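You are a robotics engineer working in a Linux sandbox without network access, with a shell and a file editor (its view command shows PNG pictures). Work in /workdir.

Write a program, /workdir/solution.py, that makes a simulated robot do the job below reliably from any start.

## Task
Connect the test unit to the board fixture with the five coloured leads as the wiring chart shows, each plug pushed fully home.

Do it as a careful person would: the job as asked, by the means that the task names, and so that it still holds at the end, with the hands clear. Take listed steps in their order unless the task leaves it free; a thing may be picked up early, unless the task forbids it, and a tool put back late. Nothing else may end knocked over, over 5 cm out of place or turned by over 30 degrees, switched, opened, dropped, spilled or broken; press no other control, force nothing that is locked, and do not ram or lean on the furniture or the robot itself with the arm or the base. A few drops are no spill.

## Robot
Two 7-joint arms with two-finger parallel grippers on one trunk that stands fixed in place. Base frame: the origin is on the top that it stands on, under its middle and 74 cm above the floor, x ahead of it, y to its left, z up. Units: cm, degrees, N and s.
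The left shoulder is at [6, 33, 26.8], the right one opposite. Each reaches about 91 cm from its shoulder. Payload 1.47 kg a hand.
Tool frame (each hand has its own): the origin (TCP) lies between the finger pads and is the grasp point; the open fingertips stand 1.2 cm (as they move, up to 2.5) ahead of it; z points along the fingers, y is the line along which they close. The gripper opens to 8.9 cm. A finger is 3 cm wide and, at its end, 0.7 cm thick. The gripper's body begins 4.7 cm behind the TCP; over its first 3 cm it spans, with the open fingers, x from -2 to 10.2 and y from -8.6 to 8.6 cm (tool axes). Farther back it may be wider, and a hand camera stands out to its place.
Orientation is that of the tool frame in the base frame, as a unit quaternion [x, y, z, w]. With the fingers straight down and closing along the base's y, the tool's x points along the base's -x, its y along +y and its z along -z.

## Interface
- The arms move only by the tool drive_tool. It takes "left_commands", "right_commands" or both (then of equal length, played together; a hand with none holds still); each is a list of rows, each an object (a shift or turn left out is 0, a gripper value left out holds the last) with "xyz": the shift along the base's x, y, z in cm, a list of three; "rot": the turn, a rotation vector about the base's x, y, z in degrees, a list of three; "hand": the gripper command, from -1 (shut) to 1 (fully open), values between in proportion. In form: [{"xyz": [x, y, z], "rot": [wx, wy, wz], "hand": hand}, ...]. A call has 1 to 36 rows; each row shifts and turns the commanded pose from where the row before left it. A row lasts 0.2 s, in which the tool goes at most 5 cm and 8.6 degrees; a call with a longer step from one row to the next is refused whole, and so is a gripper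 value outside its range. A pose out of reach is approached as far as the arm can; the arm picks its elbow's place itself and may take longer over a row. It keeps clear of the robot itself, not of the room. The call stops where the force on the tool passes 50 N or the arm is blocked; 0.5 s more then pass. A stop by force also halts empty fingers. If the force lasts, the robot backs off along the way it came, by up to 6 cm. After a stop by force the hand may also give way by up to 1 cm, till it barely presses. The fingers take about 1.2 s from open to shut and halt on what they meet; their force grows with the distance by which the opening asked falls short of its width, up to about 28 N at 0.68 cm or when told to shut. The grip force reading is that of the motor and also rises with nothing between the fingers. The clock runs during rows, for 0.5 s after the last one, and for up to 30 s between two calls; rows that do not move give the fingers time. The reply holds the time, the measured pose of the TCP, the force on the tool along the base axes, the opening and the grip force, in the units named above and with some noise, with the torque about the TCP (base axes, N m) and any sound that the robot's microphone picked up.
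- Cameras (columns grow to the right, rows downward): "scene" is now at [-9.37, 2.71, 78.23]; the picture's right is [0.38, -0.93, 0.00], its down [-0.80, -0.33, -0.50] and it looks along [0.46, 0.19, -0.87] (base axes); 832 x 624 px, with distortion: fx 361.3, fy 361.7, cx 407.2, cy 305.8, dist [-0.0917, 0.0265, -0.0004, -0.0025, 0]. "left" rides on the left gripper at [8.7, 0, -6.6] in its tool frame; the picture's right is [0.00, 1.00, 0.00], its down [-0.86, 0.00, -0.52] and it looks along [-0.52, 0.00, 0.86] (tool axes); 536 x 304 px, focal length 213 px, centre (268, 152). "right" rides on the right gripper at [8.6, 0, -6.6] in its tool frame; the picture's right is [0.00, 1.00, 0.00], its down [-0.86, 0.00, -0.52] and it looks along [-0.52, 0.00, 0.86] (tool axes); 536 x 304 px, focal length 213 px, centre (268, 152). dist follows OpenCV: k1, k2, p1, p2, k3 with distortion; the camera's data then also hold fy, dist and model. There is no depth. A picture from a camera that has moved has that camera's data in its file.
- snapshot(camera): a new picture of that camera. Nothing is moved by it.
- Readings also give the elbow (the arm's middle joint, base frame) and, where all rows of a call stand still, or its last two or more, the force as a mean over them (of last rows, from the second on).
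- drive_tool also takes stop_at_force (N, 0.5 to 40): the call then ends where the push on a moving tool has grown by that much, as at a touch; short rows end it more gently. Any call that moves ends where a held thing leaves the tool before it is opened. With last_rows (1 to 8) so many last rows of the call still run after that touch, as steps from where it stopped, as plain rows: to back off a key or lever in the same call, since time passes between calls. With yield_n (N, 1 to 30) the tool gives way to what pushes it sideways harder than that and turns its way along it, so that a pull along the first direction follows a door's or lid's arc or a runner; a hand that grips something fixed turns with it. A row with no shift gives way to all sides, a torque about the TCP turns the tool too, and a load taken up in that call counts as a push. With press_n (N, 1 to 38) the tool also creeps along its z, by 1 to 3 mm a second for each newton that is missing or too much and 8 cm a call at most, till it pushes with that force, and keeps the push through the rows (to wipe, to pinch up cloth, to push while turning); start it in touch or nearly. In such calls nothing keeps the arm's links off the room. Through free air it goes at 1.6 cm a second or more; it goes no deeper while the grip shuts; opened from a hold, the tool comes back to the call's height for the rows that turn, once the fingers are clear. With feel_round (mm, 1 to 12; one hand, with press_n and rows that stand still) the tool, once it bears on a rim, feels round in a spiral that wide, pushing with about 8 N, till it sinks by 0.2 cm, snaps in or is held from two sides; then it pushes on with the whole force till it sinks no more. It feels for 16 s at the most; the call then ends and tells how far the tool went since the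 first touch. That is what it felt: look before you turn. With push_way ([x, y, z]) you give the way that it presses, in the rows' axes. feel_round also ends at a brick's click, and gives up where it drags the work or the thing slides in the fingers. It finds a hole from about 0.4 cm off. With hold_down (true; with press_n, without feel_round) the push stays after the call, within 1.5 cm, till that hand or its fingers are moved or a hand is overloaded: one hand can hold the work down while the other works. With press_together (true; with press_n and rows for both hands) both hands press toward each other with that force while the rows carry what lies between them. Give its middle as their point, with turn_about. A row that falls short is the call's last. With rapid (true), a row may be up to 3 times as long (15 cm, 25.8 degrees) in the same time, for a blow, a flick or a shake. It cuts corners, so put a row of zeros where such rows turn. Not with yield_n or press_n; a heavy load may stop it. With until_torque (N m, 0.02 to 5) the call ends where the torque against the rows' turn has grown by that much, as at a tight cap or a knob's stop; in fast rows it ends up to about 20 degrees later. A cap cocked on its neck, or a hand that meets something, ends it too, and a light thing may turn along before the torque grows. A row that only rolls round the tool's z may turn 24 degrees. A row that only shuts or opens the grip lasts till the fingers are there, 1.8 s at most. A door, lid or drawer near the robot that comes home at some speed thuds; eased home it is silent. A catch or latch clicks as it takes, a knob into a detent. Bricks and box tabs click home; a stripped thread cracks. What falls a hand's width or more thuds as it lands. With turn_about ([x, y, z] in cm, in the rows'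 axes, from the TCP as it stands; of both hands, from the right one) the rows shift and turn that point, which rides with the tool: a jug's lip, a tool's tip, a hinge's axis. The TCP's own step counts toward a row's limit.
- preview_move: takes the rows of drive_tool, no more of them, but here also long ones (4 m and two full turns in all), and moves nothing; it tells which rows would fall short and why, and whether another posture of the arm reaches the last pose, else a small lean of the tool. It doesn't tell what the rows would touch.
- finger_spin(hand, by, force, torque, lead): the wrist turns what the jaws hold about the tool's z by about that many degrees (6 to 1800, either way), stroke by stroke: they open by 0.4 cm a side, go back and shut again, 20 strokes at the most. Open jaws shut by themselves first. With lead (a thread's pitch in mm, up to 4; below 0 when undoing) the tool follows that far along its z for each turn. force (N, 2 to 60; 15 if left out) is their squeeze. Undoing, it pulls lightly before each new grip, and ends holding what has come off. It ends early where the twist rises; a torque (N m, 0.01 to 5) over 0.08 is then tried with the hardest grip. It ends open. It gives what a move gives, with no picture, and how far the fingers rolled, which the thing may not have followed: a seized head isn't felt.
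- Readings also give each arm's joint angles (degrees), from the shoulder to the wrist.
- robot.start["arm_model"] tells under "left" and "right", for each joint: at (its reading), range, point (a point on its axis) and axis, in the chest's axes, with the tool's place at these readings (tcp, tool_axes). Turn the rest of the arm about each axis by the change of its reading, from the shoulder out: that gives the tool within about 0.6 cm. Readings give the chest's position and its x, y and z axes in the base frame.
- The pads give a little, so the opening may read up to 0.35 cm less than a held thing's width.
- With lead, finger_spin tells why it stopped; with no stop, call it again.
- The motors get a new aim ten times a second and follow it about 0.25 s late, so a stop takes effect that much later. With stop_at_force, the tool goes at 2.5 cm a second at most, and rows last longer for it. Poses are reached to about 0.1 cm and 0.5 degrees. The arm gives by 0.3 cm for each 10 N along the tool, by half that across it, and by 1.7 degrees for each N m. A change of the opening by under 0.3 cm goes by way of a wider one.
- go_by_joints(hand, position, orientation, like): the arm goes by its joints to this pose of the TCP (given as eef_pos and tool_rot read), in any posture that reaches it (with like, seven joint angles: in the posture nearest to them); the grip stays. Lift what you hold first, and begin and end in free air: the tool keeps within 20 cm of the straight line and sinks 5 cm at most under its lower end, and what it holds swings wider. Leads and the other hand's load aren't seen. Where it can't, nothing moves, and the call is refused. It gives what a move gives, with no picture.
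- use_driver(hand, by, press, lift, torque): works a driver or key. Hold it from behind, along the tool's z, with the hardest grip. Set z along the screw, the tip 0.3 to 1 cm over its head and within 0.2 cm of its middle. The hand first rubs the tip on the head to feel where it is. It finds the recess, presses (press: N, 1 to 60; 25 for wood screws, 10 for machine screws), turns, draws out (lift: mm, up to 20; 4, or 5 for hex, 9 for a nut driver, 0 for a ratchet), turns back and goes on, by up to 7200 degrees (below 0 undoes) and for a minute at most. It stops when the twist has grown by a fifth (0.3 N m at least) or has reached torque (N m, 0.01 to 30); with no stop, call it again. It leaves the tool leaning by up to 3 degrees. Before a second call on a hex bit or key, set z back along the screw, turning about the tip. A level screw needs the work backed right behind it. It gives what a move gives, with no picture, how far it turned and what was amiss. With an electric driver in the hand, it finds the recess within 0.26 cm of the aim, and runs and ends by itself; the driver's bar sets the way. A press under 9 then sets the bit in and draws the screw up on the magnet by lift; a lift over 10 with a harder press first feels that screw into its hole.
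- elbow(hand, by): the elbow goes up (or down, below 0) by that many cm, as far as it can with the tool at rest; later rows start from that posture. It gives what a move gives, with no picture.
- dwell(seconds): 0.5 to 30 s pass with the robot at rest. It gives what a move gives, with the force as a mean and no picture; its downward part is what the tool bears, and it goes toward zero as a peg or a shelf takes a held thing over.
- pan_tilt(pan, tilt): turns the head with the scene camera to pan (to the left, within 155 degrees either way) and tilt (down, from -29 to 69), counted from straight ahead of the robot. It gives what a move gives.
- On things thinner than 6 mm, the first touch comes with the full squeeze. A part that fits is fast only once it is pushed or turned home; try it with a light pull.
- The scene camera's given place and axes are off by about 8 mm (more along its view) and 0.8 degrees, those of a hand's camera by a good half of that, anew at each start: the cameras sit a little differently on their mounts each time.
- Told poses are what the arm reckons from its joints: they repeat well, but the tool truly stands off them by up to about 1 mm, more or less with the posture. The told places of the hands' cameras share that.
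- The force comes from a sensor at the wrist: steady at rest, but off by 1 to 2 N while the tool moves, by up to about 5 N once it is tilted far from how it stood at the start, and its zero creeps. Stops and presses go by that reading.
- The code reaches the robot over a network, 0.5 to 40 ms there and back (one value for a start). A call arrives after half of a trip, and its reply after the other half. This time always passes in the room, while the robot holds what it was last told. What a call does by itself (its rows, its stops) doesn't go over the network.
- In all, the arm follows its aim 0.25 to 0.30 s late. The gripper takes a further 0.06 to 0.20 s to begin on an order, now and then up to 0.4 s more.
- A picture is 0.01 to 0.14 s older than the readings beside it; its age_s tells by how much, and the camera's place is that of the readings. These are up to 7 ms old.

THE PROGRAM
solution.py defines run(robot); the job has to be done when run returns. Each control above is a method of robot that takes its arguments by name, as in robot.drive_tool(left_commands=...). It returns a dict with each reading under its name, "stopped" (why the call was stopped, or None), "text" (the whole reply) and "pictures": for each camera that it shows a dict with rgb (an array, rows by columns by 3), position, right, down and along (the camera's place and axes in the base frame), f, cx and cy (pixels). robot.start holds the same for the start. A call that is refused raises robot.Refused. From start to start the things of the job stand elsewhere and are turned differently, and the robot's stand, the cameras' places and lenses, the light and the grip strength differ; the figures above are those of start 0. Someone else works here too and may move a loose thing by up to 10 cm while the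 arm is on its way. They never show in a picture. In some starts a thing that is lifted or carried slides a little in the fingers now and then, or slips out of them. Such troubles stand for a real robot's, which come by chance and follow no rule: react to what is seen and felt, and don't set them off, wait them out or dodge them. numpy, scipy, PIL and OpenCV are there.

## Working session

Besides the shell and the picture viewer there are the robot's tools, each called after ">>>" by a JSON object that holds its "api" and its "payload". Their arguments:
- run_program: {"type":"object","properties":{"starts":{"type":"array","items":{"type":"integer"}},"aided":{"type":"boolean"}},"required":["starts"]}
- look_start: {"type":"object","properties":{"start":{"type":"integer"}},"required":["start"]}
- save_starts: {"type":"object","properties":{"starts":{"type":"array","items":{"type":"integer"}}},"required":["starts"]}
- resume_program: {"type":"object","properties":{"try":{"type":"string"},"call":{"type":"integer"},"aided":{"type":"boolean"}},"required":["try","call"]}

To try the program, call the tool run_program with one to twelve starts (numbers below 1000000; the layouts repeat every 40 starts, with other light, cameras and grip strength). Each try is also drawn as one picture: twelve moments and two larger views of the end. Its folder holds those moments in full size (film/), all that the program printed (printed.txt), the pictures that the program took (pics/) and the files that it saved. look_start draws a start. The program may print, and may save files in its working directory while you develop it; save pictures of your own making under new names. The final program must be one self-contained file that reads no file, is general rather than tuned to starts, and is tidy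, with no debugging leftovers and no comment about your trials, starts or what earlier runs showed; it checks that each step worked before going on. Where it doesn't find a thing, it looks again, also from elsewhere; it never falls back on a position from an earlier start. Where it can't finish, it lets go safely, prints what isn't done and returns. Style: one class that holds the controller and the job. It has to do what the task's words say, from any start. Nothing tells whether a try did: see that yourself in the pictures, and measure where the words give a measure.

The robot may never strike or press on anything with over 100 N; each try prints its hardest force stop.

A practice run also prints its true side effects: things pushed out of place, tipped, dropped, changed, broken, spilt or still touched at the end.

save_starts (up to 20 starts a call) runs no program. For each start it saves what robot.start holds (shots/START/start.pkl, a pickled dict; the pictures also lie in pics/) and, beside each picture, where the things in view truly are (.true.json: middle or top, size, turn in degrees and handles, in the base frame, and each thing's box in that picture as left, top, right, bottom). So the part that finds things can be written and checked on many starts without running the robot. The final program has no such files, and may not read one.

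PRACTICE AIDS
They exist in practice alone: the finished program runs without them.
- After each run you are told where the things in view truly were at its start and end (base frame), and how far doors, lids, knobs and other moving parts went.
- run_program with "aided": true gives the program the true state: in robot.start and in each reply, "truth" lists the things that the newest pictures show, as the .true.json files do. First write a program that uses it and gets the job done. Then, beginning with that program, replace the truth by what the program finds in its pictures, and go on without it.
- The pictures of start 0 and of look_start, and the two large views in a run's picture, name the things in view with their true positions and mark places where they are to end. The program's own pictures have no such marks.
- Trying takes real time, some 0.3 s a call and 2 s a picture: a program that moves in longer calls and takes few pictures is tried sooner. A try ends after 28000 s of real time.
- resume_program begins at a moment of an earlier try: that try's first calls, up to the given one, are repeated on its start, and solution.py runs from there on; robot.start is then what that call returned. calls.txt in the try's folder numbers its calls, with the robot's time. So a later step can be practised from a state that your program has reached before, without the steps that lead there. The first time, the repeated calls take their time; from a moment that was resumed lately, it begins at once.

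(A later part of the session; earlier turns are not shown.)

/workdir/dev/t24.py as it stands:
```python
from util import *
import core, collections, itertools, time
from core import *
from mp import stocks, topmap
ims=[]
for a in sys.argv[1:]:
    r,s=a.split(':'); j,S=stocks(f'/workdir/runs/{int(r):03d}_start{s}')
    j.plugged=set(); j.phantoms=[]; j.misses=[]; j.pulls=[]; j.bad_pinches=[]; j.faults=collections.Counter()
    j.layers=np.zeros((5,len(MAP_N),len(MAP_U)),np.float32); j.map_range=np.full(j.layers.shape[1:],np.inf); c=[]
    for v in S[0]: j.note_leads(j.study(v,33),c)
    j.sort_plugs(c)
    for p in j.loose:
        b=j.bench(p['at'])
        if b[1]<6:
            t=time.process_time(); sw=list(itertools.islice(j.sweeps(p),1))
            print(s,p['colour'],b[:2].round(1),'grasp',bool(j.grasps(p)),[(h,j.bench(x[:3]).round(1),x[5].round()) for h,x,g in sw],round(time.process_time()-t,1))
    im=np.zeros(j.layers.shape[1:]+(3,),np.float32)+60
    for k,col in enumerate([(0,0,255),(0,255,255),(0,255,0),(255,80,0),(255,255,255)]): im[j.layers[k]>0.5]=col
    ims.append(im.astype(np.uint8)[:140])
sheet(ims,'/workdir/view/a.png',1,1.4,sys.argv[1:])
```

>>> {"api": "run_program", "payload": {"starts": [33,32,38,169,175,73]}}

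```text
start 33: the program ran to its end; ended at 529 s after 292 calls; force stops 0; side effects: none; picture: runs/026_start33/film.png
truly, at the start (base frame, cm): yellow test lead middle [38.2, 2.7, 0.3]; yellow plug middle [21.7, -15.0, 0.7], turned 90.0 degrees; yellow plug middle [54.7, 20.4, 0.7], turned 30.0 degrees; red test lead middle [42.8, 12.9, 0.3]; red plug middle [25.5, -4.0, 0.7], turned 39.0 degrees; red plug middle [60.2, 29.7, 0.7], turned 4.0 degrees; green test lead middle [33.8, 9.1, 0.3]; green plug middle [17.1, -8.4, 0.7], turned 34.0 degrees; green plug middle [50.5, 26.6, 0.7], turned 45.0 degrees; black test lead middle [23.4, 14.6, 0.3]; black plug middle [6.6, -2.8, 0.7], turned 27.0 degrees; black plug middle [40.2, 32.1, 0.7], turned 52.0 degrees; blue test lead middle [33.7, 22.2, 0.3]; blue plug middle [16.0, 5.7, 0.7], turned 16.0 degrees; blue plug middle [51.2, 38.8, 0.7], turned 46.0 degrees; wiring chart middle [36.3, 70.6, 13.3], turned 27.0 degrees
truly, at the end (base frame, cm): yellow test lead middle [34.0, 10.8, 2.1]; yellow plug middle [19.3, 12.5, 4.0], turned -136.0 degrees; yellow plug middle [34.3, 27.5, 4.0], turned 81.0 degrees; red test lead middle [31.1, 8.8, 1.8]; red plug middle [14.0, 7.1, 4.0], turned 87.0 degrees; red plug middle [31.6, 24.8, 4.0], turned 104.0 degrees; green test lead middle [40.3, 16.7, 1.9]; green plug middle [24.7, 17.9, 4.0], turned -154.0 degrees; green plug middle [39.7, 32.8, 4.0], turned 38.0 degrees; black test lead middle [34.2, 12.3, 1.8]; black plug middle [16.6, 9.8, 4.0], turned -130.0 degrees; black plug middle [37.0, 30.2, 4.0], turned -19.0 degrees; blue test lead middle [39.6, 17.7, 1.8]; blue plug middle [22.0, 15.2, 4.0], turned -135.0 degrees; blue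 plug middle [42.4, 35.5, 4.0], turned 95.0 degrees

start 32: the program ran to its end; ended at 758 s after 399 calls; force stops 0; side effects: none; picture: runs/026_start32/film.png
truly, at the start (base frame, cm): yellow test lead middle [47.4, 14.6, 0.3]; yellow plug middle [31.3, -3.4, 0.7], turned 91.0 degrees; yellow plug middle [63.6, 32.6, 0.7], turned 32.0 degrees; red test lead middle [22.5, 11.5, 0.3]; red plug middle [6.2, -6.4, 0.7], turned 102.0 degrees; red plug middle [38.8, 29.4, 0.7], turned 4.0 degrees; green test lead middle [38.7, 12.9, 0.3]; green plug middle [20.9, -3.6, 0.7], turned 30.0 degrees; green plug middle [56.5, 29.2, 0.7], turned 42.0 degrees; black test lead middle [33.6, 25.9, 0.3]; black plug middle [17.3, 8.0, 0.7], turned 33.0 degrees; black plug middle [49.9, 43.9, 0.7], turned 53.0 degrees; blue test lead middle [31.1, 18.0, 0.3]; blue plug middle [12.9, 2.0, 0.7], turned 39.0 degrees; blue plug middle [49.0, 34.2, 0.7], turned 59.0 degrees; wiring chart middle [38.9, 67.2, 13.3], turned 27.0 degrees
truly, at the end (base frame, cm): yellow test lead middle [34.9, 11.2, 1.9]; yellow plug middle [19.3, 12.5, 4.0], turned -135.0 degrees; yellow plug middle [34.3, 27.5, 4.0], turned 106.0 degrees; red test lead middle [30.0, 7.5, 1.5]; red plug middle [13.9, 7.1, 4.0], turned 39.0 degrees; red plug middle [31.6, 24.8, 4.0], turned -134.0 degrees; green test lead middle [41.2, 17.6, 1.9]; green plug middle [24.7, 17.9, 4.0], turned -138.0 degrees; green plug middle [39.7, 32.8, 4.0], turned 127.0 degrees; black test lead middle [34.4, 12.6, 1.9]; black plug middle [16.6, 9.8, 4.0], turned -128.0 degrees; black plug middle [37.0, 30.2, 4.0], turned 44.0 degrees; blue test lead middle [38.6, 17.4, 2.0]; blue plug middle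 [22.0, 15.2, 4.0], turned -135.0 degrees; blue plug middle [42.4, 35.6, 4.0], turned 45.0 degrees

start 38: the program ran to its end; ended at 575 s after 294 calls; force stops 0; side effects: none; picture: runs/026_start38/film.png
truly, at the start (base frame, cm): yellow test lead middle [53.0, 17.4, 0.3]; yellow plug middle [36.8, -0.5, 0.7], turned 91.0 degrees; yellow plug middle [69.3, 35.3, 0.7], turned 31.0 degrees; red test lead middle [44.6, 14.4, 0.3]; red plug middle [28.0, -3.1, 0.7], turned 41.0 degrees; red plug middle [61.4, 31.9, 0.7], turned 6.0 degrees; green test lead middle [43.9, 28.0, 0.3]; green plug middle [23.9, 14.6, 0.7], turned 21.0 degrees; green plug middle [64.5, 40.4, 0.7], turned 25.0 degrees; black test lead middle [27.0, 20.1, 0.3]; black plug middle [9.2, 3.8, 0.7], turned 30.0 degrees; black plug middle [44.9, 36.5, 0.7], turned 45.0 degrees; blue test lead middle [48.1, 28.6, 0.4]; blue plug middle [30.9, 14.0, 0.7], turned 70.0 degrees; blue plug middle [61.4, 48.0, 0.7], turned 144.0 degrees
truly, at the end (base frame, cm): yellow test lead middle [42.0, 18.3, 2.0]; yellow plug middle [26.4, 19.6, 4.0], turned -135.0 degrees; yellow plug middle [41.4, 34.5, 4.0], turned 90.0 degrees; red test lead middle [37.9, 15.1, 1.9]; red plug middle [21.0, 14.2, 4.0], turned -122.0 degrees; red plug middle [38.7, 31.9, 4.0], turned 49.0 degrees; green test lead middle [48.3, 24.8, 1.9]; green plug middle [31.8, 24.9, 4.0], turned -152.0 degrees; green plug middle [46.8, 39.9, 4.0], turned 87.0 degrees; black test lead middle [41.3, 19.5, 1.8]; black plug middle [23.7, 16.9, 4.0], turned -131.0 degrees; black plug middle [44.1, 37.2, 4.0], turned -143.0 degrees; blue test lead middle [46.8, 24.8, 1.9]; blue plug middle [29.1, 22.3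, 4.0], turned -142.0 degrees; blue plug middle [49.4, 42.6, 4.0], turned 178.0 degrees

start 169: the program ran to its end; ended at 520 s after 279 calls; force stops 0; side effects: none; picture: runs/026_start169/film.png
truly, at the start (base frame, cm): yellow test lead middle [45.4, 23.0, 0.3]; yellow plug middle [28.2, 6.0, 0.7], turned 90.0 degrees; yellow plug middle [62.6, 40.1, 0.7], turned 24.0 degrees; red test lead middle [33.2, 3.8, 0.3]; red plug middle [15.0, -12.0, 0.7], turned -37.0 degrees; red plug middle [51.6, 19.6, 0.7], turned 41.0 degrees; green test lead middle [42.7, 9.3, 0.3]; green plug middle [29.3, -10.9, 0.7], turned 37.0 degrees; green plug middle [56.2, 29.4, 0.7], turned 137.0 degrees; black test lead middle [33.0, 17.7, 0.4]; black plug middle [19.5, -2.3, 0.7], turned 59.0 degrees; black plug middle [45.7, 38.3, 0.7], turned 67.0 degrees; blue test lead middle [33.9, 21.6, 0.3]; blue plug middle [16.4, 4.8, 0.7], turned -10.0 degrees; blue plug middle [51.4, 38.3, 0.7], turned 25.0 degrees; wiring chart middle [36.5, 62.0, 13.3], turned 33.0 degrees
truly, at the end (base frame, cm): yellow test lead middle [34.6, 11.0, 1.8]; yellow plug middle [19.3, 12.5, 4.0], turned -153.0 degrees; yellow plug middle [34.3, 27.5, 4.0], turned 134.0 degrees; red test lead middle [30.6, 7.7, 2.0]; red plug middle [13.9, 7.1, 4.0], turned 44.0 degrees; red plug middle [31.6, 24.8, 4.0], turned 43.0 degrees; green test lead middle [40.7, 17.0, 1.9]; green plug middle [24.7, 17.9, 4.0], turned -135.0 degrees; green plug middle [39.7, 32.9, 4.0], turned 179.0 degrees; black test lead middle [34.5, 12.7, 1.9]; black plug middle [16.6, 9.8, 4.0], turned -129.0 degrees; black plug middle [37.0, 30.2, 4.0], turned -39.0 degrees; blue test lead middle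 [39.5, 17.8, 1.8]; blue plug middle [22.0, 15.2, 4.0], turned -138.0 degrees; blue plug middle [42.4, 35.5, 4.0], turned 94.0 degrees; wiring chart middle [36.5, 62.0, 13.3], turned 33.0 degrees

start 175: the program ran to its end; ended at 595 s after 319 calls; force stops 0; side effects: none; picture: runs/026_start175/film.png
truly, at the start (base frame, cm): yellow test lead middle [44.1, 6.2, 0.3]; yellow plug middle [25.5, -9.3, 0.7], turned 83.0 degrees; yellow plug middle [62.6, 21.7, 0.7], turned 23.0 degrees; red test lead middle [35.3, 6.7, 0.3]; red plug middle [16.3, -8.3, 0.7], turned 33.0 degrees; red plug middle [54.3, 21.7, 0.7], turned -2.0 degrees; green test lead middle [42.0, 24.3, 0.3]; green plug middle [21.9, 11.0, 0.7], turned -109.0 degrees; green plug middle [61.7, 38.3, 0.7], turned 23.0 degrees; black test lead middle [26.8, 11.6, 0.3]; black plug middle [8.4, -4.0, 0.7], turned -7.0 degrees; black plug middle [44.2, 28.4, 0.7], turned 50.0 degrees; blue test lead middle [34.4, 21.5, 0.5]; blue plug middle [16.8, 4.9, 0.9], turned -42.0 degrees; blue plug middle [52.4, 37.3, 0.7], turned 104.0 degrees; wiring chart middle [40.6, 72.0, 13.3], turned 21.0 degrees
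truly, at the end (base frame, cm): yellow test lead middle [34.9, 11.2, 1.9]; yellow plug middle [19.3, 12.5, 4.0], turned -103.0 degrees; yellow plug middle [34.3, 27.5, 4.0], turned 165.0 degrees; red test lead middle [30.6, 7.9, 1.8]; red plug middle [13.9, 7.1, 4.0], turned 37.0 degrees; red plug middle [31.6, 24.8, 4.0], turned 14.0 degrees; green test lead middle [41.5, 18.8, 1.7]; green plug middle [24.7, 17.9, 4.0], turned -14.0 degrees; green plug middle [39.7, 32.9, 4.0], turned -133.0 degrees; black test lead middle [34.5, 12.6, 1.9]; black plug middle [16.6, 9.8, 4.0], turned -10.0 degrees; black plug middle [37.0, 30.2, 4.0], turned -88.0 degrees; blue test lead middle [39.7, 17.8, 1.8]; blue plug middle [22.0, 15.2, 4.0], turned -114.0 degrees; blue plug middle [42.4, 35.5, 4.0], turned -98.0 degrees

start 73: the program ran to its end; ended at 710 s after 379 calls; force stops 0; side effects: none; picture: runs/026_start73/film.png
truly, at the start (base frame, cm): yellow test lead middle [38.2, 2.7, 0.3]; yellow plug middle [21.7, -15.0, 0.7], turned 90.0 degrees; yellow plug middle [54.7, 20.4, 0.7], turned 30.0 degrees; red test lead middle [42.8, 12.9, 0.3]; red plug middle [25.5, -4.0, 0.7], turned 39.0 degrees; red plug middle [60.2, 29.7, 0.7], turned 4.0 degrees; green test lead middle [33.8, 9.1, 0.3]; green plug middle [17.1, -8.4, 0.7], turned 34.0 degrees; green plug middle [50.5, 26.6, 0.7], turned 45.0 degrees; black test lead middle [23.4, 14.6, 0.3]; black plug middle [6.6, -2.8, 0.7], turned 27.0 degrees; black plug middle [40.2, 32.1, 0.7], turned 52.0 degrees; blue test lead middle [33.7, 22.2, 0.3]; blue plug middle [16.0, 5.7, 0.7], turned 16.0 degrees; blue plug middle [51.2, 38.8, 0.7], turned 46.0 degrees; wiring chart middle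 [36.3, 70.6, 13.3], turned 27.0 degrees
truly, at the end (base frame, cm): yellow test lead middle [35.0, 11.2, 2.0]; yellow plug middle [19.3, 12.5, 4.0], turned -72.0 degrees; yellow plug middle [34.3, 27.5, 4.0], turned 54.0 degrees; red test lead middle [30.5, 7.8, 1.7]; red plug middle [13.9, 7.1, 4.0], turned 169.0 degrees; red plug middle [31.6, 24.8, 4.0], turned 96.0 degrees; green test lead middle [40.6, 17.0, 1.9]; green plug middle [24.7, 17.9, 4.0], turned -152.0 degrees; green plug middle [39.7, 32.9, 4.0], turned 145.0 degrees; black test lead middle [23.4, 14.6, 0.3]; black plug middle [6.6, -2.8, 0.7], turned 18.0 degrees; black plug middle [40.2, 32.1, 0.7], turned 54.0 degrees; blue test lead middle [39.6, 17.7, 1.8]; blue plug middle [22.0, 15.2, 4.0], turned -135.0 degrees; blue plug middle [42.4, 35.5, 4.0], turned 150.0 degrees
```

```bash
cd /workdir/dev; python3 sl.py 26 | cut -c1-200; grep STOCK ../runs/026_start73/log.txt | head -2; grep -A6 SWEEP ../runs/026_start*/log.txt | cut -c17-200 | head -70; python3 t24.py 26:73 26:33;  cp ../view/a.png ../view/b.png; python3 mp.py 26:73:0,1 26:33:0,1,2 26:32:1,2,3 26:38:1 26:169:1 26:175:1,2
```

```text
== 32 
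50 SWEEP blue 0 [-24.2 4.1] right [-24. 3.2 2.7] -28.0 50.4
72 SWEEP black 0 [-16.8 3.1] right [-18. 2.2 2.7] -28.0 72.1
94 SWEEP blue 0 [-24.2 4.1] right [-24. 3.2 2.7] -28.0 93.8
115 SWEEP blue 0 [-24.1 4.2] right [-24. 3.2 2.7] -28.0 115.0
136 SWEEP black 0 [-16.8 3.1] right [-18. 2.2 2.7] -28.0 135.8
157 SWEEP blue 0 [-24.1 4.1] right [-24. 3.2 2.7] -28.0 156.9
178 SWEEP black 0 [-16.8 3.] right [-18. 2.2 2.7] -28.0 178.2
200 H blue1 [23.6 6.9] L  put down at [19.1 12.9 2.7]
235 SWEEP black 0 [-16.5 2.9] right [-15. 2.2 2.7] -28.0 235.2
258 H black1 [31.1 0.8] L (0, 0, 13) put down at [27.3 12.8 2.9]
542 SWEEP black 0 [-21.8 2.4] right [-16.5 3.6 2.7] -20.0 542.2
606 PULL red 0 [-35.5 5.4] right [-29.1 6.6] [-23. 17.]
END 10 758.5
(10 plain)
== 33 
51 SWEEP black 1 [15.9 2.1] left [10.5 2.2 2.7] -28.0 51.0
77 SWEEP black 1 [15.8 2.2] left [10.5 2.3 2.7] -28.0 76.7
182 H black1 [16.1 7.8] L  NO[0. -0.06 0.17] rocked True -4.2
370 H yellow0 [-30. 22.4] R (0, 14, 0)
414 PULL yellow 1 [21.3 20.2] left [14.8 21.6] [13.6 15.7]
482 H red1 [18.5 17.4] L  NO[0. 0.28 0.19] rocked True -2.3
END 10 529.1
(8 plain)
== 38 
52 SWEEP black 1 [12.3 2.1] left [7.5 2.4 2.6] -36.0 51.6
77 H green0 [-17.5 2.9] R (0, 0, -18)
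99 PULL green 0 [-17.5 3.] left [-1.7 6.3] [-3.6 15.1]
163 SWEEP green 0 [-17.5 3.] right [-15. 2.4 2.7] -28.0 162.9
END 10 575.2
(10 plain)
== 73 
51 SWEEP black 1 [15.9 2.1] left [10.5 2.2 2.7] -28.0 50.9
77 SWEEP black 1 [15.7 2.] left [10.5 2.2 2.7] -28.0 77.4
102 SWEEP black 1 [15.8 2.2] left [10.5 2.2 2.7] -28.0 101.9
128 SWEEP black 1 [15.8 2.1] left [10.5 2.2 2.7] -28.0 127.8
275 H yellow0 [-29.9 22.5] R (0, 14, 0)
278 H yellow0 [-29.8 22.4] R (0, 0, -18)
282 H yellow0 [-30. 22.5] R (0, 14, 0)
333 H green1 [28.3 11.7] L  snap REWORK green 1 0 True !pop@380 put down at [25. 17.6 2.8]
417 PULL red 1 [16.4 21.6] right [-5.5 18.] [-12.4 10.7]
444 PULL yellow 1 [17.8 23.] right [-4.1 21.4] [-3.4 12.4]
480 H red1 [16.4 21.5] L (180, 0, 0) put down at [8.8 11.8 3.1]
516 H red1 [10.1 11.7] L  NO[-0. 0.06 0.18] rocked True -1.7
599 PULL yellow 0 [-29.2 22.5] right [-24.3 21.8] [-22.2 18.5]
669 H green1 [26.5 17.7] L  snap Not connected: the black lead to the test unit, the black lead to the board fixture
END 8 704.8
(6 plain)
== 169 
55 SWEEP black 1 [24.1 1.8] left [19.5 2.3 2.7] -28.0 54.9
124 H black1 [24.5 8.] L  NO[0.02 0.14 0.17] rocked True -0.3
244 H red1 [15. 19.1] L  NO[0.01 0.1 0.13] rocked True -3.2
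406 PULL yellow 1 [27.8 13.6] left [22.8 14.3] [17.8 15.1]
END 10 519.6
(8 plain)
== 175 
51 SWEEP green 0 [-11.5 4.3] right [-12. 3.2 2.7] -28.0 50.6
72 SWEEP green 0 [-11.5 4.3] right [-12. 3.2 2.7] -28.0 72.5
94 SWEEP green 0 [-11.5 4.2] right [-12. 3.1 2.7] -28.0 94.3
116 SWEEP green 0 [-11.5 4.2] right [-12. 3.1 2.7] -28.0 115.9
138 H red1 [18.5 19.5] L  NO[0.12 0.17 0.36] rocked True 0.2
187 H black1 [16.1 7.6] L  NO[0.14 0.27 0.14] rocked True 0.8
308 H green0 [-14.6 3.] R (0, 0, -18)
329 PULL green 0 [-14.6 3.] left [10.4 15.1] [16.2 14.6]
END 10 594.6
(8 plain)
STOCK 0 [('red', -19, 17, 0.87, True), ('red', 28, 18, 0.88, True), ('yellow', -30, 22, 0.87, True), ('yellow', 18, 21, 0.88, True), ('green', -28, 15, 0.82, True), ('green', 19, 13, 0.85, True), ('blue', -19, 4, 0.86, True), ('blue', 28, 5, 0.89, True), ('black', -32, 3, 0.78, False), ('black', 16, 2, 0.69, False)]
STOCK 0 [('red', -19, 17, 0.87, True), ('red', 28, 18, 0.89, True), ('yellow', -30, 22, 0.88, True), ('yellow', 18, 21, 0.89, True), ('green', -28, 15, 0.83, True), ('green', 19, 13, 0.86, True), ('blue', -19, 4, 0.86, True), ('blue', 28, 5, 0.87, True), ('black', -32, 3, 0.75, False), ('black', 16, 2, 0.81, False)]
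t169/log.txt:SWEEP black 1 [24.1  1.8  0.6] left [19.5  2.3  2.7] -28.0 54.9
t169/log.txt-  [59.4] l ->[19.43  7.29 12.04] h90 e[-0.03 -0.06  0.04] F[0.4, 0.39, -0.05] o0.0 q[ 15  13  -4 119 -15  72  63]   
t169/log.txt-  [61.0] l ->[19.49  3.24  4.46] h90 e[-0.03  0.02 -0.02] F[0.0, 0.4, 0.1] o0.0 q[ 13  17  -6 129 -17  58  65]   
t169/log.txt-  [63.8] l ->[19.5   2.59  3.14] h90 e[ 0.2  -0.2   0.46] F[0.6, 0.4, 0.4] o0.0 q[ 13  18  -6 130 -18  56  65] NOT-ARRIVED stopped in row 11 (left hand): the force on the 
t169/log.txt-  [66.8] l ->[19.54  7.7   2.8 ] h90 e[-0.01  0.06  0.18] F[-1.1, 1.6, 4.7] o0.0 q[  5  11  -2 143   1  26  48]   
t169/log.txt-  [68.2] l ->[19.44  7.66  8.6 ] h90 e[-0.07 -0.04 -0.2 ] F[0.5, 0.5, 0.2] o2.21 q[  5   1  -2 142   0  36  48]   
t169/log.txt-  [69.4] l ->[19.43  7.97 17.04] h90 e[-0.01  0.04  0.04] F[0.4, 0.0, 0.3] o2.21 q[  5  -8  -2 136   0  52  49]   

t175/log.txt:SWEEP green 0 [-11.5   4.3   0.6] right [-12.    3.2   2.7] -28.0 50.6
t175/log.txt-  [55.0] r ->[-12.     8.13  12.03] h90 e[-0.02  0.02  0.03] F[0.34, -0.1, -0.89] o0.0 q[ 84   4 -28 135  44  45 -22]   
t175/log.txt-  [56.6] r ->[-12.     4.15   4.47] h90 e[-0.01  0.01 -0.01] F[0.5, -0.3, -0.3] o0.0 q[ 87  18 -25 133  62  39 -33]   
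t175/log.txt-  [59.0] r ->[-12.03   3.52   3.36] h90 e[ 0.2  -0.24  0.68] F[0.1, -0.8, 0.3] o0.0 q[ 87  20 -23 132  64  38 -35] NOT-ARRIVED stopped in row 10 (right hand): the force on
t175/log.txt-  [60.2] r ->[-12.11   6.4    8.77] h90 e[-0.05 -0.06 -0.03] F[0.4, -0.1, -0.7] o2.21 q[ 86  10 -27 135  51  42 -27]   
t175/log.txt-  [61.4] r ->[-12.09  10.79  16.98] h90 e[ 0.05  0.   -0.02] F[0.1, 0.1, -1.1] o2.21 q[ 82  -3 -30 134  34  51 -16]   
t175/log.txt-  [65.2] r ->[-20.96  18.36  24.06] h0 e[-0.07  0.13  0.06] F[0.0, 0.0, 0.8] o8.88 q[ 56 -27  -1 141   0  66 100]   

t175/log.txt:SWEEP green 0 [-11.5   4.3   0.6] right [-12.    3.2   2.7] -28.0 72.5
t175/log.txt-  [76.8] r ->[-12.05   8.23  11.98] h90 e[ 0.01 -0.08 -0.02] F[0.57, -0.08, -1.0] o0.0 q[ 85   4 -30 135  44  45 -22]   
t175/log.txt-  [78.4] r ->[-12.02   4.15   4.48] h90 e[-0.03  0.    0.  ] F[0.2, -0.4, -0.2] o0.0 q[ 88  18 -26 133  62  39 -33]   
t175/log.txt-  [80.9] r ->[-11.93   3.5    3.38] h90 e[ 0.25 -0.16  0.7 ] F[0.0, -0.7, 0.4] o0.0 q[ 88  20 -24 132  64  38 -35] NOT-ARRIVED stopped in row 10 (right hand): the force on
t175/log.txt-  [82.1] r ->[-12.02   6.52   8.72] h90 e[ 0.04 -0.17 -0.08] F[0.5, -0.4, -0.7] o2.21 q[ 87  10 -28 134  52  42 -27]   
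t175/log.txt-  [83.4] r ->[-11.98  10.9   17.02] h90 e[0.   0.03 0.02] F[0.3, -0.2, -0.3] o2.21 q[ 83  -3 -32 134  34  51 -16]   
t175/log.txt-  [87.2] r ->[-21.01  18.41  24.1 ] h0 e[-0.07  0.06  0.1 ] F[0.0, -0.1, 0.2] o8.88 q[ 56 -27  -1 140  -1  67 100]   

t175/log.txt:SWEEP green 0 [-11.5   4.2   0.6] right [-12.    3.1   2.7] -28.0 94.3
t175/log.txt-  [98.7] r ->[-12.03   8.08  11.95] h90 e[ 0.02 -0.07 -0.05] F[0.36, 0.05, -0.89] o0.0 q[ 85   4 -29 135  44  45 -22]   
t175/log.txt-  [100.3] r ->[-11.98   4.07   4.52] h90 e[ 0.05 -0.02  0.04] F[0.4, -0.5, -0.5] o0.0 q[ 88  18 -26 132  62  39 -34]   
t175/log.txt-  [102.7] r ->[-12.     3.36   3.38] h90 e[ 0.21 -0.21  0.7 ] F[0.3, -0.6, -0.2] o0.0 q[ 88  20 -24 132  64  39 -35] NOT-ARRIVED stopped in row 10 (right hand): the force 
t175/log.txt-  [103.9] r ->[-12.02   6.35   8.73] h90 e[ 0.01 -0.09 -0.07] F[0.3, -0.8, -0.4] o2.21 q[ 87  10 -28 134  52  43 -27]   
t175/log.txt-  [105.1] r ->[-12.    10.74  17.01] h90 e[-0.05  0.01  0.01] F[0.6, -0.3, -1.0] o2.21 q[ 83  -3 -32 133  34  51 -16]   
t175/log.txt-  [108.8] r ->[-20.94  18.44  24.1 ] h0 e[0.   0.08 0.1 ] F[-0.1, -0.1, 0.7] o8.88 q[ 57 -27  -2 141  -1  66 101]   

t175/log.txt:SWEEP green 0 [-11.5   4.2   0.6] right [-12.    3.1   2.7] -28.0 115.9
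t175/log.txt-  [120.3] r ->[-12.02   8.12  11.97] h90 e[ 0.06 -0.09 -0.03] F[0.33, -0.13, -0.54] o0.0 q[ 86   4 -30 135  45  45 -22]   
t175/log.txt-  [121.9] r ->[-12.01   4.05   4.4 ] h90 e[ 0.02 -0.02 -0.08] F[0.1, -0.3, -0.5] o0.0 q[ 90  18 -27 132  62  40 -33]   
t175/log.txt-  [124.2] r ->[-12.07   3.28   3.36] h90 e[ 0.1  -0.2   0.68] F[0.4, -0.1, 0.0] o0.0 q[ 89  20 -26 132  65  39 -35] NOT-ARRIVED stopped in row 9 (right hand): the force on
t175/log.txt-  [125.3] r ->[-12.05   6.23   8.74] h90 e[ 0.07 -0.04 -0.06] F[0.3, -0.5, -0.5] o2.21 q[ 89  10 -30 134  52  42 -27]   
t175/log.txt-  [126.5] r ->[-12.07  10.6   17.  ] h90 e[-0.03 -0.04  0.  ] F[0.3, -0.3, -0.3] o2.21 q[ 85  -3 -33 134  34  51 -16]   
t175/log.txt-  [130.3] r ->[-20.86  18.42  24.11] h0 e[0.04 0.15 0.11] F[-0.3, 0.4, 0.5] o8.84 q[ 58 -27  -3 140  -1  66 101]   

t32/log.txt:SWEEP blue 0 [-24.2   4.1   0.6] right [-24.    3.2   2.7] -28.0 50.4
t32/log.txt-  [54.8] r ->[-24.03   8.13  11.95] h90 e[-0.05  0.01 -0.05] F[0.23, 0.43, -0.96] o0.0 q[ 95 -22 -36 160  26  34  -6]   
t32/log.txt-  [56.4] r ->[-23.94   4.11   4.49] h90 e[0.   0.08 0.01] F[-0.1, 0.1, -0.7] o0.0 q[117   0 -46 155  66  27 -34]   
t32/log.txt-  [58.9] r ->[-23.95   3.51   3.37] h90 e[ 0.25 -0.17  0.69] F[0.1, -0.3, 0.2] o0.0 q[117   4 -44 153  73  29 -39] NOT-ARRIVED stopped in row 10 (right hand): the force on 
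t32/log.txt-  [60.0] r ->[-24.     6.47   8.72] h90 e[ 0.03 -0.11 -0.08] F[0.1, 0.2, -0.8] o2.2 q[107 -15 -42 160  37  27 -14]   
t32/log.txt-  [61.2] r ->[-24.    10.8   16.99] h90 e[-0.03  0.01 -0.01] F[-0.3, 0.2, -1.2] o2.2 q[ 86 -32 -33 158  15  45   1]   
t32/log.txt-  [65.0] r ->[-20.94  18.56  24.15] h-0 e[ 0.09 -0.    0.15] F[0.2, 0.3, -0.4] o8.87 q[ 50 -26   4 140   2  67  98]   

t32/log.txt:SWEEP black 0 [-16.8   3.1   0.6] right [-18.    2.2   2.7] -28.0 72.1
t32/log.txt-  [76.5] r ->[-17.95   7.13  11.95] h90 e[ 0.04  0.02 -0.05] F[0.26, 0.4, -1.01] o0.0 q[ 88  -7 -28 147  40  39 -18]   
t32/log.txt-  [78.0] r ->[-17.97   3.06   4.57] h90 e[-0.02  0.06  0.09] F[-0.2, 0.2, -1.0] o0.0 q[ 96  10 -28 143  65  34 -34]   
t32/log.txt-  [80.4] r ->[-17.97   2.51   3.36] h90 e[ 0.26 -0.22  0.68] F[0.2, 0.1, 0.2] o0.0 q[ 95  13 -26 142  69  33 -37] NOT-ARRIVED stopped in row 9 (right hand): the force on th
t32/log.txt-  [81.6] r ->[-17.99   5.43   8.79] h90 e[-0.   -0.03 -0.01] F[0.0, 0.4, -1.1] o2.2 q[ 94   0 -30 146  50  36 -24]   
t32/log.txt-  [82.7] r ->[-17.98   9.8   17.  ] h90 e[0.02 0.02 0.  ] F[0.4, 0.3, -1.1] o2.2 q[ 85 -16 -30 146  28  46  -9]   
t32/log.txt-  [86.5] r ->[-20.96  18.46  24.04] h-0 e[0.   0.06 0.04] F[0.0, 0.1, 0.0] o8.87 q[ 51 -26   3 140   2  66  98]   

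t32/log.txt:SWEEP blue 0 [-24.2   4.1   0.6] right [-24.    3.2   2.7] -28.0 93.8
t32/log.txt-  [98.2] r ->[-24.04   8.11  11.95] h90 e[-0.07  0.02 -0.05] F[0.23, 0.59, -0.76] o0.0 q[ 97 -23 -38 160  24  33  -5]   
t32/log.txt-  [99.8] r ->[-23.94   4.18   4.51] h91 e[0.05 0.03 0.03] F[0.4, 0.1, -0.7] o0.0 q[123   0 -52 155  66  27 -35]   
t32/log.txt-  [102.1] r ->[-24.03   3.58   3.38] h90 e[ 0.24 -0.28  0.7 ] F[0.3, 0.4, 0.0] o0.0 q[123   5 -50 154  74  30 -40] NOT-ARRIVED stopped in row 9 (right hand): the force on t
t32/log.txt-  [103.2] r ->[-24.02   6.55   8.8 ] h90 e[ 0.06 -0.04  0.  ] F[0.2, 0.5, -0.6] o2.2 q[110 -16 -46 160  35  26 -12]   
t32/log.txt-  [104.4] r ->[-24.03  10.91  16.97] h90 e[-0.01  0.01 -0.03] F[0.3, 0.3, -0.7] o2.2 q[ 88 -33 -35 158  13  45   2]   
t32/log.txt-  [108.1] r ->[-20.95  18.47  23.99] h0 e[ 0.01  0.06 -0.01] F[0.2, 0.0, -0.1] o8.87 q[ 52 -26   2 140   1  66  98]   

t32/log.txt:SWEEP blue 0 [-24.1   4.2   0.6] right [-24.    3.2   2.7] -28.0 115.0
t32/log.txt-  [119.3] r ->[-24.05   8.11  12.1 ] h90 e[-0.07  0.01  0.1 ] F[0.11, 0.65, -0.96] o0.0 q[ 98 -24 -40 160  22  33  -3]   
t32/log.txt-  [120.9] r ->[-23.91   4.11   4.42] h90 e[ 0.02  0.11 -0.06] F[0.1, 0.1, -0.5] o0.0 q[124   1 -53 155  67  28 -35]   
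t32/log.txt-  [123.1] r ->[-24.04   3.5    3.36] h90 e[ 0.18 -0.23  0.68] F[0.5, 0.0, 0.6] o0.0 q[124   5 -51 153  74  30 -39] NOT-ARRIVED stopped in row 8 (right hand): the force on t
t32/log.txt-  [124.3] r ->[-24.04   6.42   8.75] h90 e[ 0.01 -0.01 -0.05] F[0.1, 0.5, -0.6] o2.2 q[111 -16 -47 160  35  26 -11]   
t32/log.txt-  [125.4] r ->[-24.03  10.86  17.03] h90 e[ 0.06 -0.03  0.03] F[0.0, -0.1, -0.7] o2.2 q[ 88 -33 -35 158  13  45   3]   
73 blue [-19.3   3.7] grasp True [('right', array([-19.5,   2.6,   2.7]), np.float64(-28.0))] 0.2
73 blue [28.4  5.2] grasp True [('left', array([24. ,  4.5,  2.7]), np.float64(-20.0))] 0.4
73 black [-32.2   3. ] grasp False [('right', array([-24. ,   3.2,   2.7]), np.float64(-28.0))] 0.2
73 black [15.9  2.1] grasp False [('left', array([10.5,  2.2,  2.7]), np.float64(-28.0))] 0.4
33 blue [-19.4   3.7] grasp True [('right', array([-19.5,   2.6,   2.7]), np.float64(-28.0))] 0.2
33 blue [28.4  5.2] grasp True [('left', array([24. ,  4.5,  2.7]), np.float64(-20.0))] 0.3
33 black [-32.1   2.8] grasp False [('right', array([-24. ,   3.1,   2.7]), np.float64(-28.0))] 0.2
33 black [15.9  2.1] grasp False [('left', array([10.5,  2.2,  2.7]), np.float64(-28.0))] 0.3
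```

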